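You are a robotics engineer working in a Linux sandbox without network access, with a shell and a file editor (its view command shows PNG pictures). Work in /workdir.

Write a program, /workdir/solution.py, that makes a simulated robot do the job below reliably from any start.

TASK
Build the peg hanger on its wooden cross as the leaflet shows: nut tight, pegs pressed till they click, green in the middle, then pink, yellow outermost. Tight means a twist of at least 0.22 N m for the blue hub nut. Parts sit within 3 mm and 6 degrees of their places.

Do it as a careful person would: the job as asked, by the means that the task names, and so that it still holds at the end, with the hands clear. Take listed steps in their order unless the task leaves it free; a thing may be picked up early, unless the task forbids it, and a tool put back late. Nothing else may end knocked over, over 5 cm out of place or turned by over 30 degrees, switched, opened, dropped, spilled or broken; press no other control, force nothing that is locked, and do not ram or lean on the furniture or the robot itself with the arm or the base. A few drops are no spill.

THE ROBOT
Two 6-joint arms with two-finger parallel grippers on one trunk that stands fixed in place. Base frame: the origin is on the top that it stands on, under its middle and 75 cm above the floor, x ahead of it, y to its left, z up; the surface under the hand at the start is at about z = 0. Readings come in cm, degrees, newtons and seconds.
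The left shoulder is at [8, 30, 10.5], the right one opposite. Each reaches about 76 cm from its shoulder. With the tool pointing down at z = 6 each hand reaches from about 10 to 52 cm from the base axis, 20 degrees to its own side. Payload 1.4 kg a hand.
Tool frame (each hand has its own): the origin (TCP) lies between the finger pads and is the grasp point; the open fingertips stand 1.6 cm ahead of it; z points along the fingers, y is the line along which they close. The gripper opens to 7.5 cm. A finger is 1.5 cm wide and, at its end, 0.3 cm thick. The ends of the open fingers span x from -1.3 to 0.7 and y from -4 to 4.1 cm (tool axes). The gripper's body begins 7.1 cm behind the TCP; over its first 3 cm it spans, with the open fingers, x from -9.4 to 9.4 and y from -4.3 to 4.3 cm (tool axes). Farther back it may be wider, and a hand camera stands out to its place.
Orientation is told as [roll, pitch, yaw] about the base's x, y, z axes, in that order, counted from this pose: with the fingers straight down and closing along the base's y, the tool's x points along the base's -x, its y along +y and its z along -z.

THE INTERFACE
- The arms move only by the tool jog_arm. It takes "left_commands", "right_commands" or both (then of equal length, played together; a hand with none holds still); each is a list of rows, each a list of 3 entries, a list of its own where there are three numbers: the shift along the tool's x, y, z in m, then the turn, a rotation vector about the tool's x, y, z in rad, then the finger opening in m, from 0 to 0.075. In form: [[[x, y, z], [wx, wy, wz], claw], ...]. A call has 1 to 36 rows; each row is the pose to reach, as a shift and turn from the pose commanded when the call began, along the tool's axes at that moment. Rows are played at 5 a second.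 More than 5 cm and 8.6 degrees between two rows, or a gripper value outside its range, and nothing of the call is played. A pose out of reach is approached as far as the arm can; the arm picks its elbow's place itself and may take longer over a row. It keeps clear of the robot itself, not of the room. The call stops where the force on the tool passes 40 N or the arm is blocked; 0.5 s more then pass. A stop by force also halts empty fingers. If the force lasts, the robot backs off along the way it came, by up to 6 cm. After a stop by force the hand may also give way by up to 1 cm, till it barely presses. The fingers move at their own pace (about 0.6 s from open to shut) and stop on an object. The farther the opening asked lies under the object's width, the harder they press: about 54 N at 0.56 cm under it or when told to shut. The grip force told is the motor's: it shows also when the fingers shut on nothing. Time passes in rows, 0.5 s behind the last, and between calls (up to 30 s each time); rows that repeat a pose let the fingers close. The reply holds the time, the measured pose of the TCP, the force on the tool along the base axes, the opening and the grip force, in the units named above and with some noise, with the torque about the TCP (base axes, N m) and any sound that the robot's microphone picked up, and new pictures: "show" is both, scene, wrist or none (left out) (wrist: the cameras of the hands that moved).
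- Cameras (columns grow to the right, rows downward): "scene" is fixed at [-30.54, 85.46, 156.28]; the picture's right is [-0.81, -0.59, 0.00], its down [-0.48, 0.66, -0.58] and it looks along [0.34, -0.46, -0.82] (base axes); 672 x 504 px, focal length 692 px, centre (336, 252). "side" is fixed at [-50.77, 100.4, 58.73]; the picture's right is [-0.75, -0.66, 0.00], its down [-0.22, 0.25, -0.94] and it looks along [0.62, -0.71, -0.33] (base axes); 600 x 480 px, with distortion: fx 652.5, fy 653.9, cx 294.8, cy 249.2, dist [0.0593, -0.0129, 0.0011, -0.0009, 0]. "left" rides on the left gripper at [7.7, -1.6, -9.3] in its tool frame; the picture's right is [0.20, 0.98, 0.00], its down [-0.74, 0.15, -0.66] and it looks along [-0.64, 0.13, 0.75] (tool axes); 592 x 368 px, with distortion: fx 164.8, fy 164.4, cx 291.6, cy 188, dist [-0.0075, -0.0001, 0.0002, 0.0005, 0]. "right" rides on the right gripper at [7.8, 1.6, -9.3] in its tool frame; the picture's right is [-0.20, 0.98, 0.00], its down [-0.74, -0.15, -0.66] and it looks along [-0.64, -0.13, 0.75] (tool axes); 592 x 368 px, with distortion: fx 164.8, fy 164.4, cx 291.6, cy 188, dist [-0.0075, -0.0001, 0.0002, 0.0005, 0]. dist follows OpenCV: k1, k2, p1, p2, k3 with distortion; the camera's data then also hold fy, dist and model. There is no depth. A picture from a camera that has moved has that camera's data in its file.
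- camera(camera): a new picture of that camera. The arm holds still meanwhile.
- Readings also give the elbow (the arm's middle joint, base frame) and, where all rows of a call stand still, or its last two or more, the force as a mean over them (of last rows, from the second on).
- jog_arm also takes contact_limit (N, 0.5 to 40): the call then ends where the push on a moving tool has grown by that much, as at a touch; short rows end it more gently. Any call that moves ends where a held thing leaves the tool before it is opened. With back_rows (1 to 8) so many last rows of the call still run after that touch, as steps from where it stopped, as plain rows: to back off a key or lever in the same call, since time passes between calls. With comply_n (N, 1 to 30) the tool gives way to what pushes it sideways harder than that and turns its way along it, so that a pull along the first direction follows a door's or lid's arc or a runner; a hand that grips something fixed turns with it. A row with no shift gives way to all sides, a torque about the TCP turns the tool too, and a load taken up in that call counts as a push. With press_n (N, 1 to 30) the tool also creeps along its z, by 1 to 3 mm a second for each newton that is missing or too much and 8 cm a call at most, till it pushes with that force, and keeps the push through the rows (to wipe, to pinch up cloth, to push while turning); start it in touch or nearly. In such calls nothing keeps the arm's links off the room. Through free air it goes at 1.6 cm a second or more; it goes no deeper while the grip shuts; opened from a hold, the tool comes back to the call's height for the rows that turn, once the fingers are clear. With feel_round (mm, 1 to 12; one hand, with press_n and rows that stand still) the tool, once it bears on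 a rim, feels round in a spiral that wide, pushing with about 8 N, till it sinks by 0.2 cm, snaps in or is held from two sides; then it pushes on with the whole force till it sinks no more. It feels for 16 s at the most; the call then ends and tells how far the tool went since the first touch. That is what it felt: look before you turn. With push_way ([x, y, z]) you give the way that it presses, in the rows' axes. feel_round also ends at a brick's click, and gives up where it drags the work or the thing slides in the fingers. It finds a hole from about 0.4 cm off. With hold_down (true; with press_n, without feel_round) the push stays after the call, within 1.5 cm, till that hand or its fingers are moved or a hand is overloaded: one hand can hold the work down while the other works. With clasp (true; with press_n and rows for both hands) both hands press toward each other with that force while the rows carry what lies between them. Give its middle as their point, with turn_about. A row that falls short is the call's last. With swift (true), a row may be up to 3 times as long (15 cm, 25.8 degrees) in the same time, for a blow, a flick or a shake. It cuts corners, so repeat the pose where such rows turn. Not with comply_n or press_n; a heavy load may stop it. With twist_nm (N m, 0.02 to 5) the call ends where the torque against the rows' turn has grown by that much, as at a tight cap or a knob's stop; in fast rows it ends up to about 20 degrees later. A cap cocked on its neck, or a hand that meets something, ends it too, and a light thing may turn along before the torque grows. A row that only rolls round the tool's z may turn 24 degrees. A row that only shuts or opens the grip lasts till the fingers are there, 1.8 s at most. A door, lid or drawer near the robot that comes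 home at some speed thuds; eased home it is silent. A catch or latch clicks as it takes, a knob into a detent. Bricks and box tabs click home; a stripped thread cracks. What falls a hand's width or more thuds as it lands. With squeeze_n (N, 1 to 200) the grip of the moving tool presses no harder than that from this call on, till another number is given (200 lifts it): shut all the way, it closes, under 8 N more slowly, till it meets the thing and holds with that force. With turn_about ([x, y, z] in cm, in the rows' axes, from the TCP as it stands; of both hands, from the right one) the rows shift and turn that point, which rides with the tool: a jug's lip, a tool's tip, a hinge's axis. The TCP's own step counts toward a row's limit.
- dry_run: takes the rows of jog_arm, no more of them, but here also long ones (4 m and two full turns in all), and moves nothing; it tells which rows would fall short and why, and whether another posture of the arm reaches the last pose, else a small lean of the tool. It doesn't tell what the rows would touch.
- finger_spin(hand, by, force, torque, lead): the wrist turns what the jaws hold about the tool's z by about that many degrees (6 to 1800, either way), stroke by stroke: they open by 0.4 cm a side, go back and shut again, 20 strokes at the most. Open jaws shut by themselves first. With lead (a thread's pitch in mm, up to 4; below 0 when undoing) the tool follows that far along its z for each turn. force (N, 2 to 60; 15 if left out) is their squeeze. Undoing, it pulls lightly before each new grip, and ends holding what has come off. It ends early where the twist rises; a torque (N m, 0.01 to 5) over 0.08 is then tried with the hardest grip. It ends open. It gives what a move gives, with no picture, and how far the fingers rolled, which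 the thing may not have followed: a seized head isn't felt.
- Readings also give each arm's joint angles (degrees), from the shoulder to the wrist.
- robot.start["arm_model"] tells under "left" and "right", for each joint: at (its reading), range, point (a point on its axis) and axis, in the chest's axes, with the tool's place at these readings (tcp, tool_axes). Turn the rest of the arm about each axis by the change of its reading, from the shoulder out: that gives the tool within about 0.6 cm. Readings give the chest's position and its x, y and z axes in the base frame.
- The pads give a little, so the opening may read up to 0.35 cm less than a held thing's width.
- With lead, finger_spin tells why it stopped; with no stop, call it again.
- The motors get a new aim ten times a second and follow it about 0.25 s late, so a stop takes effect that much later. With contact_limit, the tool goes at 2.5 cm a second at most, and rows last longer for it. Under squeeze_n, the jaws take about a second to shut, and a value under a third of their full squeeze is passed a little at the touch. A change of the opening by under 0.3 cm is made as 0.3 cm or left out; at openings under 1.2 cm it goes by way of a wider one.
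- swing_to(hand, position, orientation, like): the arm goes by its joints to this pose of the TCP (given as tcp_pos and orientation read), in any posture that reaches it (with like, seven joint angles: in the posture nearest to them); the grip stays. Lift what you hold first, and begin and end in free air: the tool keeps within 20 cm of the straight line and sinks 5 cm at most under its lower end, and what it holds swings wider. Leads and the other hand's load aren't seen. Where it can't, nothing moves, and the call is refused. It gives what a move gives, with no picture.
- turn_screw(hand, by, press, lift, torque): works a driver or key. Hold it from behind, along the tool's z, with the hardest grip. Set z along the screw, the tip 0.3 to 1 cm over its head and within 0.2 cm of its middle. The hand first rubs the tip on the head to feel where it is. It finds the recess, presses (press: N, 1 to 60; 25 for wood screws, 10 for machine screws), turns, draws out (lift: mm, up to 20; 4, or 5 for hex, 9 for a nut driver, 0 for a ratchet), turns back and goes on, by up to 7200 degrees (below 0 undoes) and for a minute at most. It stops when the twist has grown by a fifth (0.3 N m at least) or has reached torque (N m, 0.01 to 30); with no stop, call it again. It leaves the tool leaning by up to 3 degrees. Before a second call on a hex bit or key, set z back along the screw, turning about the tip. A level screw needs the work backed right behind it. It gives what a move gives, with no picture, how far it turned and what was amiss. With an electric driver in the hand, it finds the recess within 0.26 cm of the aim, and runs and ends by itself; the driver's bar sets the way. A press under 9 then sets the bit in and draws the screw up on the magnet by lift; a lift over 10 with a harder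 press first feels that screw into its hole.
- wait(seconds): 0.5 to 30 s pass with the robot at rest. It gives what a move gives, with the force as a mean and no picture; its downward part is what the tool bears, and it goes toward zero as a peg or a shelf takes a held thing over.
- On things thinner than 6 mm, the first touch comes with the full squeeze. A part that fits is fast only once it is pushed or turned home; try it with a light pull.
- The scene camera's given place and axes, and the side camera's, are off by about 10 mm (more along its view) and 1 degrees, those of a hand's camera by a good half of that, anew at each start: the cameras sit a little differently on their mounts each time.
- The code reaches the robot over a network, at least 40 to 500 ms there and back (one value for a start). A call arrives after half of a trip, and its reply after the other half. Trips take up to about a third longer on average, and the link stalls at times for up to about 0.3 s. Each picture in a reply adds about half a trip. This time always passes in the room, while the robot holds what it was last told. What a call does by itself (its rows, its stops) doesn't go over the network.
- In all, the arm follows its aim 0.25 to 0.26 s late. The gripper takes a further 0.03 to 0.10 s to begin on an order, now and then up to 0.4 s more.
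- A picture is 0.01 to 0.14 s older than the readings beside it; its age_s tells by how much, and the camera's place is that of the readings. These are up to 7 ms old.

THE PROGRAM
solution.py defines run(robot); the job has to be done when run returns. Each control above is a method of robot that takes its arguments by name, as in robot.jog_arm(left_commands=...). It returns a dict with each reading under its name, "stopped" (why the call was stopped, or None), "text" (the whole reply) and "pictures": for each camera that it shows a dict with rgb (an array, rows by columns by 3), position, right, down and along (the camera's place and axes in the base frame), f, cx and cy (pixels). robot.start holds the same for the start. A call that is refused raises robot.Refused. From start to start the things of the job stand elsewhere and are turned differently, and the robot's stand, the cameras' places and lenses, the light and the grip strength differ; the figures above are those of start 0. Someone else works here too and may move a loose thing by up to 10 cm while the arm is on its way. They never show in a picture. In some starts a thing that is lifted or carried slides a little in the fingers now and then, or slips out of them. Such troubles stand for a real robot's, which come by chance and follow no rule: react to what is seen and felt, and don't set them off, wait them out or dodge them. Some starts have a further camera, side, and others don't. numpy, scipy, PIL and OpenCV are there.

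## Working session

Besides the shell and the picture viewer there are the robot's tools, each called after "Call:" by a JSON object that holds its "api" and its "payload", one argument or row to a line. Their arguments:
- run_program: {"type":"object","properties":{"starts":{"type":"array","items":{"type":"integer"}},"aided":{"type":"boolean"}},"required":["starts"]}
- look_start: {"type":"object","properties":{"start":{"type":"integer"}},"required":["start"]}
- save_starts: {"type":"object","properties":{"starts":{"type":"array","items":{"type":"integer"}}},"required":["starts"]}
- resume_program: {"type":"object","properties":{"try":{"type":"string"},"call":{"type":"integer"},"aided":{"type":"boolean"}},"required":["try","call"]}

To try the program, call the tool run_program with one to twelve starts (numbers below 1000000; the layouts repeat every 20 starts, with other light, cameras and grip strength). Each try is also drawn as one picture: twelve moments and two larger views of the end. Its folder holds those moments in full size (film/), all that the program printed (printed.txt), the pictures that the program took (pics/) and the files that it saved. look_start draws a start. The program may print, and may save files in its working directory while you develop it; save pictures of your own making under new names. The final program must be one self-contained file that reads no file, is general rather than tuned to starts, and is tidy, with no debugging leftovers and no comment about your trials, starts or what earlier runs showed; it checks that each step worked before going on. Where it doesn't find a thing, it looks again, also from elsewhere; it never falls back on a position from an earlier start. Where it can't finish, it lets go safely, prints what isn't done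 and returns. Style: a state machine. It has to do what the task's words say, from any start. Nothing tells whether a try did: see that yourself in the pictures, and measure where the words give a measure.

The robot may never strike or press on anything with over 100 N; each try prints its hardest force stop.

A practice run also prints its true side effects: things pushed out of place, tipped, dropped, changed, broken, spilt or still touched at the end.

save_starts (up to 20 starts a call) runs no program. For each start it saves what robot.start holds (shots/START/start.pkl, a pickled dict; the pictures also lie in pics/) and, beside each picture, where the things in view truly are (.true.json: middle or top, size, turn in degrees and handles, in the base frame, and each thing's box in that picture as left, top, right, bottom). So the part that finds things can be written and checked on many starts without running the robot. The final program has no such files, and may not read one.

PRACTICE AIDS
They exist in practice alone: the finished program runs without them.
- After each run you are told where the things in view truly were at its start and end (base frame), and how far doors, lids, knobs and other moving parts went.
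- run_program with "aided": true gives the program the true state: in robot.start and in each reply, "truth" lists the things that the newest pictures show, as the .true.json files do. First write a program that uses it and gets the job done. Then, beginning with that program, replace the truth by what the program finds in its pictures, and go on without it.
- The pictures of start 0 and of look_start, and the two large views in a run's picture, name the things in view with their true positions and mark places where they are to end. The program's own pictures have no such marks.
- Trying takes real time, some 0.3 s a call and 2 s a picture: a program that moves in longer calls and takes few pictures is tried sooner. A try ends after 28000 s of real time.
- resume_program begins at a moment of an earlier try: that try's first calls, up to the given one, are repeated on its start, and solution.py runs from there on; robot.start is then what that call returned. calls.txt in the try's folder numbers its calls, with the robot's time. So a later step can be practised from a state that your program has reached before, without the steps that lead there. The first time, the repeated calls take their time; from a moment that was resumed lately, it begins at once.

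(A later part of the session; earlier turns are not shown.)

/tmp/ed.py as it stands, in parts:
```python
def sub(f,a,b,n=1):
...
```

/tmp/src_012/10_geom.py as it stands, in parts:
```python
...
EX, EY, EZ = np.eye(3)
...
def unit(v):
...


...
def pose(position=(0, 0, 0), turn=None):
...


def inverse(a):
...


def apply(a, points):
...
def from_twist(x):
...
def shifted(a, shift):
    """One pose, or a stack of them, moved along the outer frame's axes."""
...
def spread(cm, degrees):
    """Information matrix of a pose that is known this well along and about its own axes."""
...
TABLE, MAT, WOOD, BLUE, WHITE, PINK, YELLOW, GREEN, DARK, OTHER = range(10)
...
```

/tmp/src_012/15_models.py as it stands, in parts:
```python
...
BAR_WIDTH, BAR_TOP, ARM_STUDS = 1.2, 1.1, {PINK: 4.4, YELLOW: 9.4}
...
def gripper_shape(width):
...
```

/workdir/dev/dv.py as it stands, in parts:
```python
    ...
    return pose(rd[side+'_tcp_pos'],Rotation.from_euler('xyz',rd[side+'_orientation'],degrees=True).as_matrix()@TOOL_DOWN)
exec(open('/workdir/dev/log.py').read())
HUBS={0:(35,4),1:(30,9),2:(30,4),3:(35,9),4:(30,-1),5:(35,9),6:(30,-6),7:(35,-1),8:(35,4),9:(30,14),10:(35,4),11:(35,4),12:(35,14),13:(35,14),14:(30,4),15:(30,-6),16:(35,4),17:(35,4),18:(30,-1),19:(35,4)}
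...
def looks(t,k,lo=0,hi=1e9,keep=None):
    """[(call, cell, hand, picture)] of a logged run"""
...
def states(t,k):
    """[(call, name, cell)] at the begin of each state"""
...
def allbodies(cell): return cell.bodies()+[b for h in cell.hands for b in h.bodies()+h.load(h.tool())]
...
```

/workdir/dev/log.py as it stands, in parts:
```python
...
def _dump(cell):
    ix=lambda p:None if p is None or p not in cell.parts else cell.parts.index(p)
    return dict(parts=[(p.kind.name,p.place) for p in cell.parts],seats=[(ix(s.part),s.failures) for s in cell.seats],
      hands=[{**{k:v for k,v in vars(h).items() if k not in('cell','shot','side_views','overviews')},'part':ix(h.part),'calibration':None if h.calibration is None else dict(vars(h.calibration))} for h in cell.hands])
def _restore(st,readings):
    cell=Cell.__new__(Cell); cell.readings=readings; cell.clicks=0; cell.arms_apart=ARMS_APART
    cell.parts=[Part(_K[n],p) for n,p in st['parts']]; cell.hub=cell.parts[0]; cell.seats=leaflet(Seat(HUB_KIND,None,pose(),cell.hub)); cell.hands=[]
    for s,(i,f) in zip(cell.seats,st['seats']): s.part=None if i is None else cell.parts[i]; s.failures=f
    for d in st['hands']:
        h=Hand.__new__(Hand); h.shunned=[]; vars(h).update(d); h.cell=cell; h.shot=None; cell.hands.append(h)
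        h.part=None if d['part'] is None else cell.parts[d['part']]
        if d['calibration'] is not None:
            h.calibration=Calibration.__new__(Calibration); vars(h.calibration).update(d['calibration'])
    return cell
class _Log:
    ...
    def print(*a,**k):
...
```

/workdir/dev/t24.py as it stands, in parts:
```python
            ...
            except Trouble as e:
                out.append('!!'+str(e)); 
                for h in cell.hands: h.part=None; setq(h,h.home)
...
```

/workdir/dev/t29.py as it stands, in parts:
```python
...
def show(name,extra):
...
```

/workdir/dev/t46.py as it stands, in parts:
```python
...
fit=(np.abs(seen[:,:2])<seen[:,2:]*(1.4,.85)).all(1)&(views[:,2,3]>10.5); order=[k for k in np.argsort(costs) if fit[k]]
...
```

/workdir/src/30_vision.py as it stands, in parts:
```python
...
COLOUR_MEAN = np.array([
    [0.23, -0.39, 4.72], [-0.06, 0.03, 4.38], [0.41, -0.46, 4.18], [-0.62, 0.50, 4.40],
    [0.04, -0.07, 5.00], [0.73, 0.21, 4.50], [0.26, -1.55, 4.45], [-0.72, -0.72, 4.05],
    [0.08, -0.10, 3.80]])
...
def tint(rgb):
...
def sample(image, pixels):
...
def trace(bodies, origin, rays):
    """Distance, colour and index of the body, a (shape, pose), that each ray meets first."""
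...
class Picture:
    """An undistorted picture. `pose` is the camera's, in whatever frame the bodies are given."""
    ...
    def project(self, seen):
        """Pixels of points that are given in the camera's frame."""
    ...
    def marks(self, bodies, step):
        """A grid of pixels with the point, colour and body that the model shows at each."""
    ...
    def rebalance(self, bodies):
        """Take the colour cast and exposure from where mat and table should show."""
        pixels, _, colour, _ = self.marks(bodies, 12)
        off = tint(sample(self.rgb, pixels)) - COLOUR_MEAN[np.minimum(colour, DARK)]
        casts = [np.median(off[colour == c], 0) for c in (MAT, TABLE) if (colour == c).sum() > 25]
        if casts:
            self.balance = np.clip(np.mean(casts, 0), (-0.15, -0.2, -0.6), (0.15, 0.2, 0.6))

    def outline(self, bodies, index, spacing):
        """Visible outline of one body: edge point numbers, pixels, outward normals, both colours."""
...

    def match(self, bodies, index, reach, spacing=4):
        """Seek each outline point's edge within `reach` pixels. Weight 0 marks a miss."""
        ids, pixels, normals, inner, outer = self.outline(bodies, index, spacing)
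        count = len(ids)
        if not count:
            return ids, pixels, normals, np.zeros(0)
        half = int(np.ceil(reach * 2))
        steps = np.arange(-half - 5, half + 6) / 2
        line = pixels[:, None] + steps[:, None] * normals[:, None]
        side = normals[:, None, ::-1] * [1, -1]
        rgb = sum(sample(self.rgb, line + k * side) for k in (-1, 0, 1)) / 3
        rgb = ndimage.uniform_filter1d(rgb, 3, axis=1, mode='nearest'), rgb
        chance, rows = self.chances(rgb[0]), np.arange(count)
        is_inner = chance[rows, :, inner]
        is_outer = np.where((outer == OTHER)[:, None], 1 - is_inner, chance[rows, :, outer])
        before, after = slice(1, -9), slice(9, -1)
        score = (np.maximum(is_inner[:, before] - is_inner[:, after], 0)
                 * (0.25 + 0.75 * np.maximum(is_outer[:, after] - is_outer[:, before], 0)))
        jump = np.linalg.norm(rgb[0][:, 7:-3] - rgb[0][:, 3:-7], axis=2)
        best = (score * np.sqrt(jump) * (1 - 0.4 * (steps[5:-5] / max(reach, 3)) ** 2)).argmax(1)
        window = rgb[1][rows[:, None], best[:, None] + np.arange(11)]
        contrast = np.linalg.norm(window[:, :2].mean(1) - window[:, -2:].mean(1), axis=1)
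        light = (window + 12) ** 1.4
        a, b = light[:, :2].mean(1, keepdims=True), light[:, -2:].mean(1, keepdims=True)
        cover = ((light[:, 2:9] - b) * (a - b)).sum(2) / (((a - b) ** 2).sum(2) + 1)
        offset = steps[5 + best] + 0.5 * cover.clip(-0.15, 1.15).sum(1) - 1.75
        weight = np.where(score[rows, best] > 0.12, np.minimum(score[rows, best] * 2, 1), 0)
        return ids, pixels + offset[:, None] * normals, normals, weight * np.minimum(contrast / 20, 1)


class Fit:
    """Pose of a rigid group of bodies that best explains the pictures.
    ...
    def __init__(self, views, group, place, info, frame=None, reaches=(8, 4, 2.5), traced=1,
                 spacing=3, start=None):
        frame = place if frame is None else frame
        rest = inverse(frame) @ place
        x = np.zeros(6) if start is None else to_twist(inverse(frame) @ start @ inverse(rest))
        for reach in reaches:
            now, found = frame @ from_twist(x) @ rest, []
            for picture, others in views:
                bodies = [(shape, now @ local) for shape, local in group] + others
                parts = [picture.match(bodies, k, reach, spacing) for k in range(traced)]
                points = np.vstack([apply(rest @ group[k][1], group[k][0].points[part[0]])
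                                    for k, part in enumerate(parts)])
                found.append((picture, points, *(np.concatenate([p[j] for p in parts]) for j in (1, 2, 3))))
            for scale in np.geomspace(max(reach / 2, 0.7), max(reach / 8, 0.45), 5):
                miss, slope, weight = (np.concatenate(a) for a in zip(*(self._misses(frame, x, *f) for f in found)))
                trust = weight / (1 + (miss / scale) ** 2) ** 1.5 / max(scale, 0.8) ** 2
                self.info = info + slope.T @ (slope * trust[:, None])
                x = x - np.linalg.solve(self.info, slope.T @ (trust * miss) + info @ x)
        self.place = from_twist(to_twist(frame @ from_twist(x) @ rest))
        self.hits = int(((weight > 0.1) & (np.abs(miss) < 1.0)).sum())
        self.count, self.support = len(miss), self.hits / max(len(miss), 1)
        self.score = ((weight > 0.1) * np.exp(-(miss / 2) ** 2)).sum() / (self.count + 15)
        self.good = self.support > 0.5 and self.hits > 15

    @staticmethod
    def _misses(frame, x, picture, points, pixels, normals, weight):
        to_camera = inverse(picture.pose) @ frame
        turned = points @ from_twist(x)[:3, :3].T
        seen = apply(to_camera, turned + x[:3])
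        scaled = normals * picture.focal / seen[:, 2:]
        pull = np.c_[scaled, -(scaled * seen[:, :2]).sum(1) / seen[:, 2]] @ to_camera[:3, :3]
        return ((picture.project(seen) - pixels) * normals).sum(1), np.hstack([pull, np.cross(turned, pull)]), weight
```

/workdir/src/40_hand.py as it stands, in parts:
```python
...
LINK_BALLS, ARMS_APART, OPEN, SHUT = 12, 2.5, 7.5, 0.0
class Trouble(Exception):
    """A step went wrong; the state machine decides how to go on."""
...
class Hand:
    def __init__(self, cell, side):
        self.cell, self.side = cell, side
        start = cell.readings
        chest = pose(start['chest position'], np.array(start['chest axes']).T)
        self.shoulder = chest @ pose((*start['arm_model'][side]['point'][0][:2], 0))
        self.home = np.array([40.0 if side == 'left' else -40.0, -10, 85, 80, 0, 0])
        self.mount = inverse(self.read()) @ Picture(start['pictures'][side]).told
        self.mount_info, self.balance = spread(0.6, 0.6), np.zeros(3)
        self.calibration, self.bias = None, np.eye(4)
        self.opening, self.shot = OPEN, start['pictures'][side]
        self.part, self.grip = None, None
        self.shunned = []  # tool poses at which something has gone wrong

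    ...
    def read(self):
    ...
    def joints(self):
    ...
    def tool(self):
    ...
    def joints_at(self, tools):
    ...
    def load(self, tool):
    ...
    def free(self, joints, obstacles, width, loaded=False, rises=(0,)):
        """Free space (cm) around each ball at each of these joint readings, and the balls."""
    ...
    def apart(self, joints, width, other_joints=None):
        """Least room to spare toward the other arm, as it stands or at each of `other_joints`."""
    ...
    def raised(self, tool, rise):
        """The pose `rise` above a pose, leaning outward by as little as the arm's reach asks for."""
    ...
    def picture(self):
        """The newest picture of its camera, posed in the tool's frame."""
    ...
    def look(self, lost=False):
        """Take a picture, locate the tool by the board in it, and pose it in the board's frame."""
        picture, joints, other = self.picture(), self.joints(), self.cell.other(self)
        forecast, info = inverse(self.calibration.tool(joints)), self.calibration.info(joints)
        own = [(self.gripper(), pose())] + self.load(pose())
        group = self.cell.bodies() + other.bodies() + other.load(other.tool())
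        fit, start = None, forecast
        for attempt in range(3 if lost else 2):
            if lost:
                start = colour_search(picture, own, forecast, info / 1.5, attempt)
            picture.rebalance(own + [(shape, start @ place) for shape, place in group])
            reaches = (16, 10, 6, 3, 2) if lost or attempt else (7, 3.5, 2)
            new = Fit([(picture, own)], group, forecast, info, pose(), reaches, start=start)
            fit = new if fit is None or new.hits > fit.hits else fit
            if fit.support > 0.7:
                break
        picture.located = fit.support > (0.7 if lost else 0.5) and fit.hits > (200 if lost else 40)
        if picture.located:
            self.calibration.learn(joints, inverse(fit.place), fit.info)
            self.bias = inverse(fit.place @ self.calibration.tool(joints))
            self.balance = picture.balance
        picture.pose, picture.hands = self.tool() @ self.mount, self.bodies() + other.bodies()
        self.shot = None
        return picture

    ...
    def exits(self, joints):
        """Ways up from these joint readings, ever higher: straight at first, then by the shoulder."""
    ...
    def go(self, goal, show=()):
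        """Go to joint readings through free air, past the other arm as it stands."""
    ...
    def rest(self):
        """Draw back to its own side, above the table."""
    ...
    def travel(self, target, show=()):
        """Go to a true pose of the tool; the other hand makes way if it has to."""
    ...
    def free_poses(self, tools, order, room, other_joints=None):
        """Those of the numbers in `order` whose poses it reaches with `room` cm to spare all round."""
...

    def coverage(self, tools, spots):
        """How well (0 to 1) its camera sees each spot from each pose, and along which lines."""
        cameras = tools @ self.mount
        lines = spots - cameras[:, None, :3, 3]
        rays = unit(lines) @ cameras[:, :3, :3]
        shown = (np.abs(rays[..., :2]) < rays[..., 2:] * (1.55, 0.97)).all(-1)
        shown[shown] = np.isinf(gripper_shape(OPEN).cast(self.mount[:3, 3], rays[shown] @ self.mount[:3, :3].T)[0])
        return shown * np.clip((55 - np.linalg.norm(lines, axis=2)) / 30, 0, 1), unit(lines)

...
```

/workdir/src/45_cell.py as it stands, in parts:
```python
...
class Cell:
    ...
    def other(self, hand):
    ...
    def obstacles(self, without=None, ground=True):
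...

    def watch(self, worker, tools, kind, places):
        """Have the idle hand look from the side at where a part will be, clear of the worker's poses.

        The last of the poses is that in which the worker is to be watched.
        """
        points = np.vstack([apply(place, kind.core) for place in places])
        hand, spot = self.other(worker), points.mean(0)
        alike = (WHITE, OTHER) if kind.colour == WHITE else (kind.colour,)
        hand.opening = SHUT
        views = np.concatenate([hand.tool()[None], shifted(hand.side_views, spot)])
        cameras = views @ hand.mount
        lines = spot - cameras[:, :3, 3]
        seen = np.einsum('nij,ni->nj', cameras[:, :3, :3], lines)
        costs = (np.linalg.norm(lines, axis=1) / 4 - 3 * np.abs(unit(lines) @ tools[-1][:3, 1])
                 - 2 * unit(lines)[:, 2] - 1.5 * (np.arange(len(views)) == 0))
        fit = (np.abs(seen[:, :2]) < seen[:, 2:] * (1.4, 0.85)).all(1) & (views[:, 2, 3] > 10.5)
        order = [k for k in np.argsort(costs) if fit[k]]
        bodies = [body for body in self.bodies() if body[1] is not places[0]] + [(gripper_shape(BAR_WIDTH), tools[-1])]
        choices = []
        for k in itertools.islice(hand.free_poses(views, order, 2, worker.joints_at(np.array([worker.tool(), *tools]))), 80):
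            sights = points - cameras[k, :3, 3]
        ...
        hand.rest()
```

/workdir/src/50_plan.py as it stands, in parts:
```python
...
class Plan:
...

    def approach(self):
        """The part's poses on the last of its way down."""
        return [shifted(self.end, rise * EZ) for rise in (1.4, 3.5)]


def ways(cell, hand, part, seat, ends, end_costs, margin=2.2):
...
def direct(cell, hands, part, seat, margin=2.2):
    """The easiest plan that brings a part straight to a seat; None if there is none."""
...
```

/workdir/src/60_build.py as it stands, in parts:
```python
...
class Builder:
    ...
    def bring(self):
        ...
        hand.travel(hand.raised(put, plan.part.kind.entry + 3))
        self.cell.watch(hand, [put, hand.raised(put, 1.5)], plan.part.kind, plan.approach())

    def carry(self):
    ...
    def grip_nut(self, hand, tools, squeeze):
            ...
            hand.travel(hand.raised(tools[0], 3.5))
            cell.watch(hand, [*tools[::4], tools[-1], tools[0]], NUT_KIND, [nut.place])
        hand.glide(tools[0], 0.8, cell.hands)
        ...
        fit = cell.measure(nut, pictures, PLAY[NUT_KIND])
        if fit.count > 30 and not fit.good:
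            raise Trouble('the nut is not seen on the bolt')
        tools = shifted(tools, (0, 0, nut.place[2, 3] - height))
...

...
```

```bash
cd /workdir && export OMP_NUM_THREADS=1 && cat > dev/t49.py <<'E'
"""t49.py TRY STARTS: colour cast by mat / table / wood over looks"""
exec(open('/workdir/dev/dv.py').read())
t=int(sys.argv[1])
for k in map(int,sys.argv[2:]):
    R={'l':[],'r':[]}
    for n,cell,h,p in looks(t,k,keep=lambda n:n<14 or n%3==0):
        B=allbodies(cell); px,_,col,_=p.marks(B,12)
        off=tint(sample(p.rgb,px))-COLOUR_MEAN[np.minimum(col,DARK)]
        R[h.side[0]].append([np.median(off[col==c],0) if (col==c).sum()>12 else np.full(3,np.nan) for c in (MAT,TABLE,WOOD,DARK)])
    for s in R:
        a=np.array(R[s]); print(k,s,len(a),' '.join('%s %s+-%s'%(nm,np.nanmedian(a[:,i],0),np.nanstd(a[:,i],0)) for i,nm in enumerate('MTWD')))
E
(python dev/t49.py 12 21 24 26 27 29 > /tmp/a.txt &  python dev/t49.py 12 31 34 35 36 38 > /tmp/b.txt; wait); cat /tmp/a.txt /tmp/b.txt | tr -s ' '
```

```text
21 l 48 M [-0.03 0.03 -0.01]+-[0. 0. 0.08] T [-0.03 0.04 0.05]+-[0.01 0.03 0.11] W [-0.03 0.03 -0.2 ]+-[0.04 0.08 0.27] D [-0.04 0.04 -0.04]+-[0.01 0.01 0.15]
21 r 42 M [-0.02 0.02 0.14]+-[0. 0. 0.08] T [-0.02 0.03 0.18]+-[0.01 0.01 0.1 ] W [-0.02 -0.01 0.04]+-[0.03 0.07 0.26] D [-0.03 0.03 0.05]+-[0.01 0.01 0.14]
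24 l 59 M [ 0.03 -0.07 0.08]+-[0.01 0. 0.09] T [ 0.03 -0.06 0.1 ]+-[0.01 0.02 0.12] W [ 0.03 -0.09 -0.14]+-[0.03 0.06 0.25] D [ 0.02 -0.07 0.03]+-[0.01 0.01 0.17]
24 r 68 M [ 0.01 -0.07 -0.06]+-[0. 0. 0.16] T [ 0. -0.07 0.06]+-[0.01 0.02 0.1 ] W [-0.03 0.02 -0.1 ]+-[0.13 0.18 0.34] D [-0.01 -0.06 0.07]+-[0.01 0.01 0.11]
26 l 39 M [ 0.01 -0.02 -0.07]+-[0.01 0.01 0.16] T [ 0. -0.01 0.06]+-[0.05 0.09 0.17] W [ 0.01 -0.03 -0.32]+-[0.04 0.08 0.27] D [ 0.01 -0.03 -0.15]+-[0.01 0.01 0.17]
26 r 42 M [-0. 0. -0.03]+-[0.01 0.01 0.12] T [ 0. 0.01 -0.02]+-[0.02 0.02 0.11] W [ 0.01 0. -0.08]+-[0.04 0.11 0.24] D [-0.01 0. 0.06]+-[0.01 0.01 0.13]
27 l 50 M [ 0.03 -0.03 -0.07]+-[0. 0. 0.11] T [ 0.04 -0.03 0. ]+-[0.01 0.02 0.13] W [ 0.04 -0.07 -0.29]+-[0.03 0.06 0.24] D [ 0.04 -0.06 -0.13]+-[0.01 0.01 0.15]
27 r 49 M [-0.04 0. -0.16]+-[0. 0. 0.1] T [-0.03 0. -0.13]+-[0.01 0.01 0.13] W [-0.03 -0.02 -0.29]+-[0.03 0.08 0.26] D [-0.03 -0.01 -0.35]+-[0.01 0.01 0.13]
29 l 26 M [ 0.01 -0. -0.24]+-[0. 0. 0.07] T [ 0.02 -0.01 -0.19]+-[0.01 0.02 0.1 ] W [-0.01 0.03 -0.35]+-[0.04 0.07 0.21] D [ 0. -0. -0.16]+-[0.01 0.01 0.14]
29 r 24 M [-0. -0.02 -0.09]+-[0.01 0. 0.09] T [ 0. -0.01 -0.07]+-[0. 0.01 0.13] W [ 0.01 -0.08 -0.19]+-[0.02 0.07 0.14] D [-0.01 -0.02 -0.09]+-[0.01 0.01 0.13]
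31 l 67 M [0.01 0.01 0.06]+-[0. 0. 0.07] T [0. 0.02 0.12]+-[0.01 0.01 0.1 ] W [ 0.03 -0.06 -0.19]+-[0.03 0.06 0.18] D [ 0. -0. 0.04]+-[0.01 0.01 0.13]
31 r 64 M [0.01 0.03 0.03]+-[0. 0. 0.07] T [0.02 0.02 0.11]+-[0.01 0.01 0.11] W [ 0.03 -0.02 -0.08]+-[0.02 0.06 0.15] D [ 0.01 0.01 -0.03]+-[0.01 0.01 0.11]
34 l 46 M [-0.03 0. -0.04]+-[0. 0. 0.09] T [-0.02 0.01 0.03]+-[0.01 0.02 0.1 ] W [-0.03 0.01 -0.12]+-[0.03 0.07 0.31] D [-0.03 -0.01 -0.15]+-[0.01 0.02 0.17]
34 r 45 M [ 0.03 -0.03 -0.06]+-[0. 0. 0.08] T [ 0.03 -0.01 0.05]+-[0.01 0.02 0.1 ] W [ 0.05 -0.08 -0.14]+-[0.03 0.08 0.23] D [ 0.04 -0.03 -0.16]+-[0.01 0.01 0.12]
35 l 32 M [ 0.01 -0.04 0.02]+-[0. 0. 0.09] T [ 0.02 -0.03 -0.04]+-[0.01 0.02 0.13] W [ 0.02 -0.06 -0.31]+-[0.03 0.05 0.21] D [ 0.01 -0.04 -0.09]+-[0.01 0.01 0.2 ]
35 r 39 M [ 0.02 -0.01 -0.13]+-[0. 0. 0.09] T [ 0.02 -0. -0.11]+-[0.01 0.01 0.12] W [ 0.02 -0.04 -0.19]+-[0.04 0.1 0.25] D [ 0.01 -0.01 -0.14]+-[0.01 0.01 0.1 ]
36 l 72 M [ 0.03 -0.02 0.01]+-[0. 0. 0.08] T [ 0.04 -0.02 0.07]+-[0.02 0.06 0.09] W [ 0.05 -0.07 -0.2 ]+-[0.04 0.08 0.21] D [ 0.03 -0.03 -0.1 ]+-[0.01 0.01 0.13]
36 r 65 M [-0.04 0.03 0. ]+-[0. 0. 0.1] T [-0.03 0.03 0.02]+-[0.01 0.01 0.1 ] W [-0.02 -0.03 -0.19]+-[0.02 0.05 0.2 ] D [-0.05 0.02 -0.1 ]+-[0.01 0.01 0.12]
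38 l 15 M [ 0.06 -0.06 0.25]+-[0.01 0.01 0.26] T [ 0.06 -0.03 0.15]+-[0.01 0.02 0.12] W [ 0.06 -0.07 -0.1 ]+-[0.03 0.07 0.33] D [ 0.06 -0.07 0.05]+-[0.01 0.02 0.15]
38 r 20 M [ 0.07 -0.06 0.22]+-[0. 0. 0.08] T [ 0.05 -0.05 0.3 ]+-[0.01 0.02 0.11] W [ 0.08 -0.09 0.17]+-[0.02 0.07 0.17] D [ 0.06 -0.06 0.14]+-[0.01 0.01 0.13]
```

```bash
cd /workdir && export OMP_NUM_THREADS=1 && python - <<'E'
exec(open('/workdir/dev/ed.py').read())
sub('src/30_vision.py','''        """Take the colour cast and exposure from where mat and table should show."""''','''        """Take the colour cast and exposure from where mat, table and fingers should show."""''')
sub('src/30_vision.py','''        casts = [np.median(off[colour == c], 0) for c in (MAT, TABLE) if (colour == c).sum() > 25]
        if casts:
            self.balance = np.clip(np.mean(casts, 0), (-0.15, -0.2, -0.6), (0.15, 0.2, 0.6))
''','''        casts = [np.median(off[colour == c], 0) if (colour == c).sum() > 25 else self.balance
                 for c in (MAT, TABLE, DARK)]
        self.balance = np.clip(np.median(casts, 0), (-0.15, -0.2, -0.6), (0.15, 0.2, 0.6))
''')
sub('src/30_vision.py','''        self.score = (''','''        self.precision = self.hits / max((weight > 0.1).sum(), 1)
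        self.score = (''')
sub('src/40_hand.py','''        picture.located = fit.support > (0.7 if lost else 0.5) and fit.hits > (200 if lost else 40)
''','''        wanted = 0.7 if lost else 0.35 if fit.precision > 0.85 else 0.5
        picture.located = fit.support > wanted and fit.hits > (200 if lost else 35)
''')
sub('src/60_build.py','''        if fit.count > 30 and not fit.good:
            raise Trouble('the nut is not seen''','''        if fit.count > 30 and fit.support < 0.3:
            raise Trouble('the nut is not seen''')
E
python dev/q.py 12 36 21; cat dev/t46.py; cat dev/t14.py
```

```text
== 36
 SURV
n=11 l white  c1.7 lean 15/16: C 0.06 0.02 P.. 0.04
n=34 l white  c2.4 lean 12/12: C 0.11 g 0.31(z-1.0) g 0.38(z-1.8) g 0.61(z-2.9) g 0.70(z-3.5) P.. g 2.12(z-2.8) C g 0.50(z-1.9) SET_ OOR GAUGE GAUGE
n=63 l white  c0.8 lean 2/0: OOR C 0.04 0.07 0.04 P.. 0.04
n=88 l white  c2.3 lean 16/16: C g 0.15 0.04 0.09 P.. 0.12
n=110 l white  c1.7 lean 0/0:
  !! FETCH: the fingers do not get down to the white arm SURV
n=121 l white D c6.7 lean 11/0:
n=122 r white  c2.8 lean 24/24: C 0.11 0.07 0.04 0.05 P.. 0.03 SURV
n=149 l blue  c1.4 lean 2/12: C 0.03 0.01 0.05 P.. 0.08 tq TIGH SURV
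n=288 r green  c2.3 lean 28/28: C g 0.12 0.13 P.. 0.07. snap..
n=310 l pink  c2.0 lean 24/24: C 0.19 0.22 P snap..
n=330 r pink  c2.8 lean 36/36: C 0.13 0.15 P.. 0.09. snap..
n=354 r pink  c1.4 lean 12/12: C 0.04 0.08 0.10 0.08 0.07 P snap..
n=375 r pink  c1.8 lean 15/16: C OOR 0.06 OOR OOR OOR 0.07 OOR 0.06 OOR 0.07 OOR 0.06 P OOR OOR.. 0.04 OOR C 0.10 OOR OOR OOR 0.11 OOR 0.13 OOR 0.12 OOR 0.07 P OOR OOR.. 0.09 C 0.13 0.15 P OOR OOR.. 0.13 C 0.12 OOR OOR OOR 0.09 OOR 0.09 OOR 0.09 OOR 0.10 P OOR OOR.. 0.06 OOR C 0.09 OOR OOR OOR 0.07 P OOR OOR.. 0.06 C 0.04 OOR 0.
  !! FINISH: the left hand has fallen short SET_ OOR
  !! FINISH: the left hand has fallen short SET_
  !! Not done: a pink peg is not on; a yellow peg is not on; a yellow peg is not on; a yellow peg is not on; a yellow peg is not on
  !! END t=1238 calls=617 cpu=252 rss=275 setbacks=8.4 {'FETCH: the fingers do not get down to the white arm': 1, 'FINISH: the left han
== 21
 SURV
n=11 l white  c0.6 lean 0/0: C 0.03 0.03 0.04 P.. 0.07
n=32 l white  c0.7 lean 8/0: C 0.04 0.07 P.. 0.06
n=51 l white  c1.2 lean 4/4: C 0.17 0.08 0.03 P.. 0.07
n=72 l white  c0.8 lean 6/4: C 0.10 0.06 P.. 0.07 SURV
n=96 l blue  c0.8 lean 1/0: C 0.09 0.04 P.. 0.01 tq TIGH SURV
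n=213 r green  c2.3 lean 28/28: C 0.08 0.03 0.06 0.05 0.12 P.. 0.05. snap..
n=238 l pink  c1.2 lean 8/8: C 0.10 0.07 P.. 0.06 snap..
n=262 l pink  c2.5 lean 32/32: C g 0.09 0.08 0.03 P.. 0.05 snap..
n=287 r pink  c1.3 lean 11/12: C g 0.09 g 0.07 C 0.05 0.05 P.. 0.10 snap..
n=312 r pink  c2.0 lean 16/16: C OOR 0.04 0.03 0.05 P.. 0.05. snap..
n=335 l yellow  c1.7 lean 20/20: C g 0.06 0.02 P.. 0.08. snap..
n=360 l yellow  c2.1 lean 24/24: C g 0.01 0.09 0.03 P.. 0.01 snap..
n=383 r yellow  c1.1 lean 8/8: C g 0.28 0.25 P.. g 0.21(z+0.3)..... C g 0.30 0.27 g 0.05 C 0.01 g 0.30 C g 0.01 0.12 P.. g 0.19. snap..
n=431 r yellow  c2.1 lean 11/12: C 0.07 0.02 0.04 P.. 0.06. snap.. SURV
  !! END t=980 calls=460 cpu=198 rss=277 setbacks=0.3 {}
"""watcher's feasible views at a carry state"""
exec(open('/workdir/dev/dv.py').read())
exec(open('/workdir/dev/t24.py').read().split("base=[")[0].split("import time,copy")[1])
t,k,n=map(int,sys.argv[1:4]); cell=[s[2] for s in states(t,k) if s[0]==n and s[1]=='carry'][0]; cell.readings=dict(cell.readings); EV=[]
worker=[h for h in cell.hands if h.part][0]; hand=cell.other(worker); seat=next(s for s in cell.seats if s.part is None); kind=seat.kind
plan=direct(cell,[worker],worker.part,seat); put=plan.end@plan.grasp; worker.travel(worker.raised(put,kind.entry+3)); tools=[put,worker.raised(put,1.5)]; places=plan.approach()
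points=np.vstack([apply(p,kind.core) for p in places]); spot=points.mean(0); alike=(WHITE,OTHER) if kind.colour==WHITE else (kind.colour,); hand.opening=SHUT
views=shifted(hand.side_views,spot); cameras=views@hand.mount; lines=spot-cameras[:,:3,3]; seen=np.einsum('nij,ni->nj',cameras[:,:3,:3],lines)
costs=np.linalg.norm(lines,axis=1)/4-3*np.abs(unit(lines)@put[:3,1])-2*unit(lines)[:,2]
fit=(np.abs(seen[:,:2])<seen[:,2:]*(1.4,.85)).all(1)&(views[:,2,3]>10.5); order=[k for k in np.argsort(costs) if fit[k]]
print('spot',spot,'y',put[:3,1],len(order),'reach',(leeway(hand.joints_at(views[order]))>4).sum())
bodies=cell.bodies()+[(gripper_shape(BAR_WIDTH),tools[-1])]; C=[]
for i,k in enumerate(hand.free_poses(views,order,2,worker.joints_at(np.array([worker.tool(),*tools])))):
    s=points-cameras[k,:3,3]; d,col,_=trace(bodies+[(gripper_shape(SHUT),views[k])],cameras[k,:3,3],unit(s)); vis=d>np.linalg.norm(s,axis=1)-.5; sh=vis*np.where(np.isin(col,alike),.3,1)
    C.append((costs[k]-8*sh.mean(),i,cameras[k,:3,3],np.linalg.norm(lines[k]),abs(unit(lines[k])@put[:3,1]),-np.degrees(np.arcsin(unit(lines[k])[2])),vis.mean(),sh.mean()))
print(len(C),'free')
for c in sorted(C,key=lambda c:c[0])[:9]: print('%.1f #%d %s d%.0f side %.2f el %.0f vis %.2f shown %.2f'%c)
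"""t14.py TRY START LO HI: looks with outlines of all parts"""
exec(open('/workdir/dev/dv.py').read())
t,k,lo,hi=map(int,sys.argv[1:5]); ims=[]; sc=float(sys.argv[5]) if len(sys.argv)>5 else 1.5
for n,cell,h,p in looks(t,k,lo,hi):
    if len(sys.argv)>6 and h.side!=sys.argv[6]: continue
    B=allbodies(cell); which=[0]+list(range(2,len(cell.bodies())))+[i for i,b in enumerate(B) if i>=len(cell.bodies()) and b[0] not in LINKS]
    im=draw(p,B,which,sc,0); cv2.putText(im,'%d %s %s'%(n,h.side,p.located),(5,20),0,0.7,(0,255,255),2); ims.append(im)
sheet(ims,2 if sc>1.1 else 3)
```

```bash
cd /workdir && export OMP_NUM_THREADS=1 && cat > dev/t50.py <<'E'
"""t50.py (TRY START N)...: watcher's views by outline information"""
exec(open('/workdir/dev/dv.py').read())
exec(open('/workdir/dev/t24.py').read().split("base=[")[0].split("import time,copy")[1])
import time
for t,k,n in zip(*[iter(map(int,sys.argv[1:]))]*3):
    cell=[s[2] for s in states(t,k) if s[0]>=n and s[1]=='carry'][0]; cell.readings=dict(cell.readings); EV=[]
    P={h.side:p for _,_,h,p in looks(t,k,0,14)}
    worker=[h for h in cell.hands if h.part][0]; hand=cell.other(worker); seat=next(s for s in cell.seats if s.part is None); kind=seat.kind
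    plan=direct(cell,[worker],worker.part,seat); put=plan.end@plan.grasp; worker.travel(worker.raised(put,kind.entry+3)); tools=[put,worker.raised(put,1.5)]; places=plan.approach()
    points=np.vstack([apply(p,kind.core) for p in places]); spot=points.mean(0); alike=(WHITE,OTHER) if kind.colour==WHITE else (kind.colour,); hand.opening=SHUT
    views=shifted(hand.side_views,spot); cameras=views@hand.mount; lines=spot-cameras[:,:3,3]; seen=np.einsum('nij,ni->nj',cameras[:,:3,:3],lines)
    costs=np.linalg.norm(lines,axis=1)/4-3*np.abs(unit(lines)@put[:3,1])-2*unit(lines)[:,2]
    fit=(np.abs(seen[:,:2])<seen[:,2:]*(1.4,.85)).all(1)&(views[:,2,3]>10.5); order=[k for k in np.argsort(costs) if fit[k]]
    bodies=cell.bodies()+[(gripper_shape(BAR_WIDTH),tools[-1])]; C=[]
    place=tools[-1]@worker.grip
    def info(h,tool,extra):
        p=P[h.side]; p.pose=tool@h.mount
        ids,px,nn,_,_=p.outline([(kind.shape,place)]+bodies+extra,0,3)
        s=Fit._misses(place,np.zeros(6),p,kind.shape.points[ids],px,nn,None)[1]
        return s.T@s/(len(ids)+30)*10,len(ids)
    I0,n0=info(worker,tools[-1],[]); prior=spread(0.5,8)
    def sd(I): return np.sqrt(np.diag(np.linalg.inv(I+prior)))*(1,1,1,57,57,57)
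    print(t,k,n,kind.name,'spot',spot,'y',put[:3,1],'worker alone',n0,sd(I0)); t0=time.time()
    for i,k in enumerate(itertools.islice(hand.free_poses(views,order,2,worker.joints_at(np.array([worker.tool(),*tools]))),80)):
        s=points-cameras[k,:3,3]; d,col,_=trace(bodies+[(gripper_shape(SHUT),views[k])],cameras[k,:3,3],unit(s)); vis=d>np.linalg.norm(s,axis=1)-.5; sh=vis*np.where(np.isin(col,alike),.3,1)
        I,m=info(hand,views[k],[(gripper_shape(SHUT),views[k])]); v=sd(I+I0)
        C.append((costs[k]-8*sh.mean(),np.linalg.norm(v[:3]),i,cameras[k,:3,3].round(0),np.linalg.norm(lines[k]),abs(unit(lines[k])@put[:3,1]),-np.degrees(np.arcsin(unit(lines[k])[2])),sh.mean(),m,v))
    print(len(C),'free %.1fs'%(time.time()-t0))
    for key in (0,1):
        for c in sorted(C,key=lambda c:c[key])[:3]: print('  %.1f sd %.3f #%d %s d%.0f side %.2f el %.0f shown %.2f n%d %s'%c)
E
python dev/t50.py 12 36 34 12 36 11 12 21 383 12 21 238 12 21 213 12 21 96
```

```text
12 36 34 white arm spot [ 0.    6.72 11.31] y [-1.  0.  0.] worker alone 58 [0.12 0.08 0.4  4.72 2.98 1.  ]
80 free 0.7s
  0.1 sd 0.239 #0 [-19.   2.  15.] d20 side 0.94 el 12 shown 0.31 n16 [0.09 0.06 0.21 4.44 1.58 0.79]
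  0.4 sd 0.115 #31 [-11. -13.  20.] d24 side 0.46 el 22 shown 0.62 n33 [0.07 0.06 0.07 4.07 1.57 0.72]
  0.4 sd 0.118 #32 [-11. -13.  20.] d24 side 0.46 el 22 shown 0.62 n33 [0.07 0.06 0.07 4.1  1.51 0.7 ]
  1.8 sd 0.111 #4 [-22.   7.  20.] d24 side 0.93 el 22 shown 0.27 n16 [0.06 0.06 0.07 4.05 1.94 0.85]
  1.5 sd 0.111 #18 [-12. -14.  16.] d24 side 0.49 el 12 shown 0.43 n30 [0.07 0.06 0.06 3.84 1.29 0.73]
  0.6 sd 0.113 #22 [-14.  -8.  24.] d24 side 0.60 el 32 shown 0.59 n60 [0.06 0.06 0.08 4.25 1.07 0.63]
12 36 11 white arm spot [ 6.75  0.01 11.3 ] y [0. 1. 0.] worker alone 36 [0.25 0.08 0.26 5.   6.97 2.35]
80 free 0.8s
  -1.5 sd 0.093 #6 [  7. -22.  20.] d24 side 0.93 el 22 shown 0.68 n99 [0.05 0.06 0.05 3.69 0.95 1.64]
  -1.5 sd 0.091 #7 [  7. -22.  20.] d24 side 0.93 el 22 shown 0.68 n108 [0.05 0.06 0.05 3.7  0.93 1.58]
  -1.3 sd 0.094 #15 [  7. -20.  24.] d24 side 0.85 el 32 shown 0.72 n110 [0.05 0.06 0.06 4.1  1.33 1.74]
  0.3 sd 0.089 #5 [ -5. -20.  16.] d24 side 0.85 el 12 shown 0.44 n64 [0.06 0.06 0.04 2.93 1.31 1.71]
  1.1 sd 0.090 #13 [-10. -17.  16.] d24 side 0.69 el 12 shown 0.41 n54 [0.06 0.06 0.04 3.13 1.83 1.74]
  0.1 sd 0.091 #1 [ -7. -14.  15.] d20 side 0.69 el 12 shown 0.41 n48 [0.06 0.06 0.04 2.91 1.63 1.75]
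12 21 383 yellow peg spot [ -0.39 -11.78  15.01] y [-1.    0.04 -0.  ] worker alone 33 [0.27 0.13 0.34 1.53 4.15 5.24]
80 free 0.7s
  -0.2 sd 0.172 #38 [ 7. 15. 21.] d28 side 0.22 el 12 shown 0.88 n27 [0.14 0.06 0.07 0.91 2.37 2.85]
  -0.2 sd 0.171 #39 [ 7. 15. 21.] d28 side 0.22 el 12 shown 0.88 n29 [0.14 0.07 0.06 0.97 2.3  2.86]
  0.5 sd 0.179 #46 [ 6. 13. 26.] d28 side 0.21 el 22 shown 0.83 n26 [0.14 0.07 0.08 0.97 2.28 3.08]
  2.9 sd 0.145 #11 [-12.   7.  24.] d24 side 0.49 el 22 shown 0.29 n33 [0.1  0.07 0.07 0.95 1.79 3.72]
  4.7 sd 0.149 #36 [-12.   9.  30.] d28 side 0.45 el 32 shown 0.25 n33 [0.1  0.07 0.08 0.98 2.19 3.62]
  2.8 sd 0.151 #12 [11.  7. 24.] d24 side 0.43 el 22 shown 0.33 n34 [0.11 0.07 0.07 0.99 2.   2.98]
12 21 238 pink peg spot [ 6.73  0.15 15.01] y [-0.04  1.    0.  ] worker alone 34 [0.25 0.13 0.34 1.57 3.99 5.83]
80 free 0.7s
  -1.2 sd 0.190 #79 [-20.  -7.  21.] d28 side 0.21 el 12 shown 1.00 n42 [0.15 0.07 0.09 0.94 2.18 3.74]
  1.1 sd 0.163 #32 [-14. -12.  20.] d24 side 0.45 el 12 shown 0.50 n46 [0.12 0.08 0.07 0.95 1.74 3.77]
  1.1 sd 0.161 #33 [-14. -12.  20.] d24 side 0.45 el 12 shown 0.50 n50 [0.12 0.08 0.07 0.98 1.75 3.85]
  1.5 sd 0.137 #1 [  7. -23.  20.] d24 side 0.98 el 12 shown 0.25 n41 [0.05 0.11 0.07 1.26 1.82 3.45]
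  2.6 sd 0.141 #17 [ 14. -26.  21.] d28 side 0.95 el 12 shown 0.25 n36 [0.06 0.11 0.07 1.26 1.84 4.13]
  2.3 sd 0.141 #6 [  7. -22.  24.] d24 side 0.93 el 22 shown 0.21 n34 [0.05 0.1  0.08 1.23 2.   3.54]
12 21 213 green peg spot [-0.01  0.06 17.05] y [-1. -0. -0.] worker alone 51 [0.25 0.07 0.15 1.42 6.71 4.09]
80 free 1.0s
  -2.3 sd 0.177 #35 [ 6. 23. 22.] d24 side 0.25 el 12 shown 1.00 n39 [0.16 0.05 0.05 1.06 3.79 2.41]
  -2.3 sd 0.184 #36 [ 6. 23. 22.] d24 side 0.25 el 12 shown 1.00 n47 [0.17 0.06 0.05 1.06 3.75 2.34]
  -2.3 sd 0.159 #37 [-6. 23. 22.] d24 side 0.25 el 12 shown 1.00 n46 [0.14 0.05 0.05 0.77 2.68 2.74]
  0.5 sd 0.098 #0 [-17.  10.  21.] d20 side 0.85 el 12 shown 0.29 n55 [0.06 0.06 0.04 0.98 1.21 3.6 ]
  1.5 sd 0.105 #6 [-20.  12.  22.] d24 side 0.85 el 12 shown 0.29 n50 [0.07 0.06 0.05 1.   1.42 3.86]
  2.0 sd 0.105 #11 [-19.  11.  26.] d24 side 0.80 el 22 shown 0.29 n40 [0.06 0.06 0.06 0.99 1.45 3.68]
12 21 96 blue nut spot [-0.01  0.06 13.73] y [-0.87  0.5   0.  ] worker alone 39 [0.1  0.11 0.18 3.7  3.36 6.66]
80 free 1.0s
  -2.1 sd 0.086 #0 [ 12. -20.  19.] d24 side 0.85 el 12 shown 0.75 n57 [0.03 0.06 0.05 1.22 1.22 6.19]
  -2.1 sd 0.089 #1 [ -0. -20.  18.] d20 side 0.49 el 12 shown 0.75 n77 [0.04 0.07 0.05 0.99 1.   5.77]
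  -2.1 sd 0.087 #2 [ -0. -20.  18.] d20 side 0.49 el 12 shown 0.75 n82 [0.04 0.07 0.04 0.92 0.97 5.88]
  -2.1 sd 0.086 #0 [ 12. -20.  19.] d24 side 0.85 el 12 shown 0.75 n57 [0.03 0.06 0.05 1.22 1.22 6.19]
  -2.1 sd 0.087 #2 [ -0. -20.  18.] d20 side 0.49 el 12 shown 0.75 n82 [0.04 0.07 0.04 0.92 0.97 5.88]
  -1.7 sd 0.088 #4 [  6. -23.  19.] d24 side 0.69 el 12 shown 0.75 n63 [0.04 0.07 0.05 1.15 1.07 6.09]
```

```bash
cd /workdir && export OMP_NUM_THREADS=1 && python - <<'E'
exec(open('/workdir/dev/ed.py').read())
sub('src/30_vision.py','''    def match(self, bodies, index, reach, spacing=4):''','''    def sharpness(self, bodies):
        """Information that the outline of the first body would give about its pose."""
        shape, place = bodies[0]
        ids, pixels, normals, _, _ = self.outline(bodies, 0, 3)
        _, slope = self.misses(place, np.zeros(6), shape.points[ids], pixels, normals)
        return slope.T @ slope * 10 / (len(ids) + 30)

    def misses(self, frame, x, points, pixels, normals):
        """By how many pixels points, twisted by `x` in a frame, miss their edges; and the slope of that."""
        to_camera = inverse(self.pose) @ frame
        spokes = points @ from_twist(x)[:3, :3].T
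        seen = apply(to_camera, spokes + x[:3])
        scaled = normals * self.focal / seen[:, 2:]
        pull = np.c_[scaled, -(scaled * seen[:, :2]).sum(1) / seen[:, 2]] @ to_camera[:3, :3]
        return ((self.project(seen) - pixels) * normals).sum(1), np.hstack([pull, np.cross(spokes, pull)])

    def match(self, bodies, index, reach, spacing=4):''')
s=open('src/30_vision.py').read()
s=s[:s.index('\n    @staticmethod\n    def _misses')]
open('src/30_vision.py','w').write(s)
sub('src/30_vision.py','''                found.append((picture, points, *(np.concatenate([p[j] for p in parts]) for j in (1, 2, 3))))
            for scale in np.geomspace(max(reach / 2, 0.7), max(reach / 8, 0.45), 5):
                miss, slope, weight = (np.concatenate(a) for a in zip(*(self._misses(frame, x, *f) for f in found)))
''','''                _, pixels, normals, weight = (np.concatenate(column) for column in zip(*parts))
                found.append((picture, (points, pixels, normals), weight))
            weight = np.concatenate([weight for _, _, weight in found])
            for scale in np.geomspace(max(reach / 2, 0.7), max(reach / 8, 0.45), 5):
                misses = [picture.misses(frame, x, *matched) for picture, matched, _ in found]
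                miss, slope = (np.concatenate(column) for column in zip(*misses))
''')
sub('src/40_hand.py','''        self.mount = inverse(self.read()) @ Picture(start['pictures'][side]).told
''','''        self.lens = Picture(start['pictures'][side])
        self.mount = inverse(self.read()) @ self.lens.told
''')
sub('src/40_hand.py','''    def coverage(self, tools, spots):''','''    def sharpness(self, tool, bodies):
        """Information about the first body's pose that its camera would give from a pose of the tool."""
        self.lens.pose = tool @ self.mount
        return self.lens.sharpness(bodies)

    def coverage(self, tools, spots):''')
s=open('src/45_cell.py').read()
s=s[:s.index('    def watch(self')]+'''    def watch(self, worker, tools, kind, place, afresh=False):
        """Have the idle hand look from the side at where a part will be, clear of the worker's poses.

        The last of the poses is that in which the worker is to be watched. The view is the one that
        best makes up for what the worker's own camera can't tell; `afresh` asks for another one.
        """
        hand, spot = self.other(worker), apply(place, kind.middle)
        hand.opening = SHUT
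        views = np.concatenate([hand.tool()[None], shifted(hand.side_views, spot + EZ)])
        cameras = views @ hand.mount
        lines = spot - cameras[:, :3, 3]
        seen = np.einsum('nij,ni->nj', cameras[:, :3, :3], lines)
        costs = np.linalg.norm(lines, axis=1) / 8 - np.abs(unit(lines) @ tools[-1][:3, 1]) - unit(lines)[:, 2]
        costs[0] -= 0.6
        costs += 4 * afresh * np.exp((unit(lines) @ unit(lines[0]) - 1) / 0.15)
        framed = (np.abs(seen[:, :2]) < seen[:, 2:] * (1.4, 0.8)).all(1) & (views[:, 2, 3] > 10.5)
        order = [k for k in np.argsort(costs) if framed[k]]
        bodies = [(kind.shape, place), (gripper_shape(BAR_WIDTH), tools[-1])]
        bodies += [body for body in self.bodies() if body[1] is not place]
        known, choices = spread(0.5, 8) + worker.sharpness(tools[-1], bodies), []
        sweep = worker.joints_at(np.array([worker.tool(), *tools]))
        for k in itertools.islice(hand.free_poses(views, order, 2, sweep), 100):
            doubt = np.linalg.inv(known + hand.sharpness(views[k], bodies + [(gripper_shape(SHUT), views[k])]))
            choices.append((costs[k] + 40 * np.sqrt(np.trace(doubt[:3, :3])), k))
        for _, k in sorted(choices)[:6]:
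            with contextlib.suppress(NoWay):
                return hand.go(hand.calibration.joints(views[k]), self.hands) if k else None
        hand.rest()
'''
open('src/45_cell.py','w').write(s)
sub('src/50_plan.py','''
    def approach(self):
        """The part's poses on the last of its way down."""
        return [shifted(self.end, rise * EZ) for rise in (1.4, 3.5)]
''','')
sub('src/60_build.py','''        self.cell.watch(hand, [put, hand.raised(put, 1.5)], plan.part.kind, plan.approach())
''','''        afresh = plan.seat is not None and plan.seat.failures > 0 and plan.seat.failures % 2 == 0
        low = hand.raised(put, 1.5)
        self.cell.watch(hand, [put, low], plan.part.kind, low @ hand.grip, afresh)
''')
sub('src/60_build.py','NUT_KIND, [nut.place])','NUT_KIND, nut.place)')
sub('dev/log.py',"'side_views','overviews')","'side_views','overviews','lens')")
sub('dev/log.py',"h.cell=cell; h.shot=None;","h.cell=cell; h.shot=None; h.lens=Picture(dict(rgb=np.zeros((368,592,3)),f=164.8,cx=291.6,cy=188,right=EX,down=EY,along=EZ,position=EZ));")
E
grep -n "_misses" -r src dev/*.py | head; (python dev/t24.py 4 0 6 > /tmp/a.txt 2>&1 &  python dev/t24.py 18 13 9 > /tmp/b.txt 2>&1; wait); cat /tmp/a.txt /tmp/b.txt
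```

```text
dev/cal.py:49:            miss,slope,w=Fit._misses(it[2],np.zeros(6),p,sh.points[ids],px,n,w)
dev/cal.py:60:                J[:,o:o+6]=-Fit._misses(p.pose,np.zeros(6),p,apply(inverse(p.pose)@it[2],sh.points[ids]),px,n,w)[1]
dev/cal2.py:48:            miss,slope,w=Fit._misses(o['T'],np.zeros(6),p,sh.points[ids]-OFF.get(o['k'],(0,0,0)),px,n,w); miss=miss+e@bias[ci]
dev/cal2.py:54:            cols+=list(range(s.start,s.stop)); J+=list(-Fit._misses(p.pose,np.zeros(6),p,apply(inverse(p.pose)@T,sh.points[ids]),px,n,w)[1].T)
dev/t38.py:4:_m=Fit._misses; ACC=[]
dev/t38.py:7:Fit._misses=staticmethod(rec)
dev/t43.py:4:_m=Fit._misses; ACC=[]
dev/t43.py:7:Fit._misses=staticmethod(rec)
dev/t50.py:19:        s=Fit._misses(place,np.zeros(6),p,kind.shape.points[ids],px,nn,None)[1]
4 (30, -1) w1.4/llr/25 wD35.5/llr/21 w2.5/Rllr/21 w1.5/lRlr/25 w2.6/llr/23 b1.3/lRlr/20 g1.7/rLrl/25 p1.9/rrl/25 p1.9/rrl/21 p1.2/rrl/25 p1.4/rLrl/25 y3.0/rrl/21 y3.1/Rllr/22 y1.0/rrl/29 y1.0/rLrl/21 58s
0 (35, 4) w1.5/llr/25 w3.4/llr/22 w3.5/lRlr/27 w1.0/llr/24 b1.3/llr/20 g2.3/rLrl/21 p2.0/Rllr/21 p3.1/rLrl/21 p1.7/rrl/25 p2.0/rLrl/25 y5.3/rLrl/21 y2.8/Rllr/25 y1.5/rrl/25 y1.4/rLrl/21 39s
6 (30, -6) w2.2/llr/25 w2.1/Lrrl/23 w2.7/Lrrl/21 w1.9/lRlr/23 b1.7/lRlr/20 g7.0/Rllr/21 p1.5/rLrl/25 p1.5/rrl/25 p1.1/rrl/26 p1.1/rLrl/25 y1.9/rrl/25 y2.0/rrl/25 y0.9/rrl/29 y1.0/rLrl/25 29s
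18 (30, -1) w2.6/llr/25 w0.7/llr/21 wD5.4/lRlr/26 !!the left hand finds no clear way w2.4/rrl/21 w6.9/Lrrl/21 b1.3/lRlr/20 g2.0/rLrl/21 p1.9/rLrl/25 p1.9/rrl/21 p1.2/rrl/25 p1.4/rLrl/25 y3.4/rrl/25 y3.1/Rllr/22 y1.0/rrl/29 y1.0/rLrl/21 56s
13 (35, 14) w1.3/llr/22 w0.7/llr/25 w1.1/lRlr/31 w0.8/llr/24 b1.0/lRlr/20 g2.9/Rllr/21 p2.2/Rllr/21 p1.2/Rllr/29 p2.5/rLrl/21 p2.1/Rllr/25 y2.3/Rllr/21 y2.7/Rllr/29 y1.9/rrl/25 y2.8/Rllr/21 32s
9 (30, 14) w0.7/llr/25 w1.3/llr/21 w1.0/lRlr/31 wD7.1/llr/32 w7.0/Lrrl/24 b0.9/lRlr/24 g2.3/Rllr/21 p1.6/Rllr/25 p1.1/Rllr/29 p2.0/rLrl/25 p2.0/Rllr/25 y1.5/Rllr/25 y1.6/Rllr/29 y1.6/rrl/25 y1.7/Rllr/25 34s
```

```bash
cd /workdir && export OMP_NUM_THREADS=1 && sed -e "s/out.append('!!'+str(e)); /out.append('!!'+str(e)); import traceback; traceback.print_exc(); pickle.dump((_dump(cell),cell.readings),open('\/tmp\/st.pkl','wb')); print(plan.hand.side,EV); sys.exit()/" dev/t24.py > /tmp/t24b.py && python /tmp/t24b.py 18 2>&1 | grep -v "^    " | tail -20; cat > /tmp/d.py <<'E'
exec(open('/workdir/dev/dv.py').read())
cell=_restore(*pickle.load(open('/tmp/st.pkl','rb')))
for h in cell.hands:
    q=h.joints(); ob=cell.obstacles()
    print(h.side,q,h.tool()[:3,3],h.tool()[:3,2],h.free(q[None],ob,h.opening)[0].min(),h.apart(q[None],h.opening),h.part)
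    for w in h.exits(q): print('   ',w[-1],h.free(w[-1][None],ob,h.opening)[0].min(),h.apart(w[-1][None],h.opening))
E
python /tmp/d.py
```

```text
Traceback (most recent call last):
  File "/tmp/t24b.py", line 26, in <module>
  File "/workdir/src/40_hand.py", line 290, in rest
  File "/workdir/src/40_hand.py", line 284, in go
  File "/workdir/src/40_hand.py", line 271, in route
NoWay: the left hand finds no clear way
right []
left [-66.74  38.09  67.76  62.22   1.4   -6.59] [-6.64 -9.63  5.94] [ 0.1  -0.18 -0.98] 1.8054889970355563 [2.46] None
    [-66.74  38.09  67.76  62.22   1.4   -6.59] 1.8054889970355563 [2.46]
    [-66.74  38.44  59.23  70.41   1.4   -6.59] 4.163103485107422 [0.96]
    [-66.74  40.7   47.33  80.05   1.4   -6.59] 5.622576766543919 [-0.49]
    [-66.74  32.7   47.33  80.05   1.4   -6.59] 7.931570243835449 [2.88]
    [-66.74  24.7   47.33  80.05   1.4   -6.59] 8.108447265625 [6.04]
    [-66.74  13.7   47.33  80.05   1.4   -6.59] 8.274881553649902 [11.3]
    [-66.74   0.7   47.33  80.05   1.4   -6.59] 8.349802207946777 [18.77]
right [ 42.35 -46.92 133.15  76.47 -24.9   53.5 ] [-13.01 -24.13  12.47] [ 0.48 -0.13 -0.87] 3.1112977027893067 [2.19] None
    [ 42.35 -46.92 133.15  76.47 -24.9   53.5 ] 3.1112977027893067 [2.19]
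    [ 42.35 -43.97 124.05  82.62 -24.9   53.5 ] 5.11517977142334 [2.83]
    [ 49.42 -46.73 117.84  87.16 -30.29  59.8 ] 6.791359893798828 [4.11]
    [ 49.42 -54.73 117.84  87.16 -30.29  59.8 ] 6.791359893798828 [5.87]
    [ 49.42 -62.73 117.84  87.16 -30.29  59.8 ] 6.791359893798828 [7.74]
    [ 49.42 -73.73 117.84  87.16 -30.29  59.8 ] 6.449526023864746 [10.35]
```

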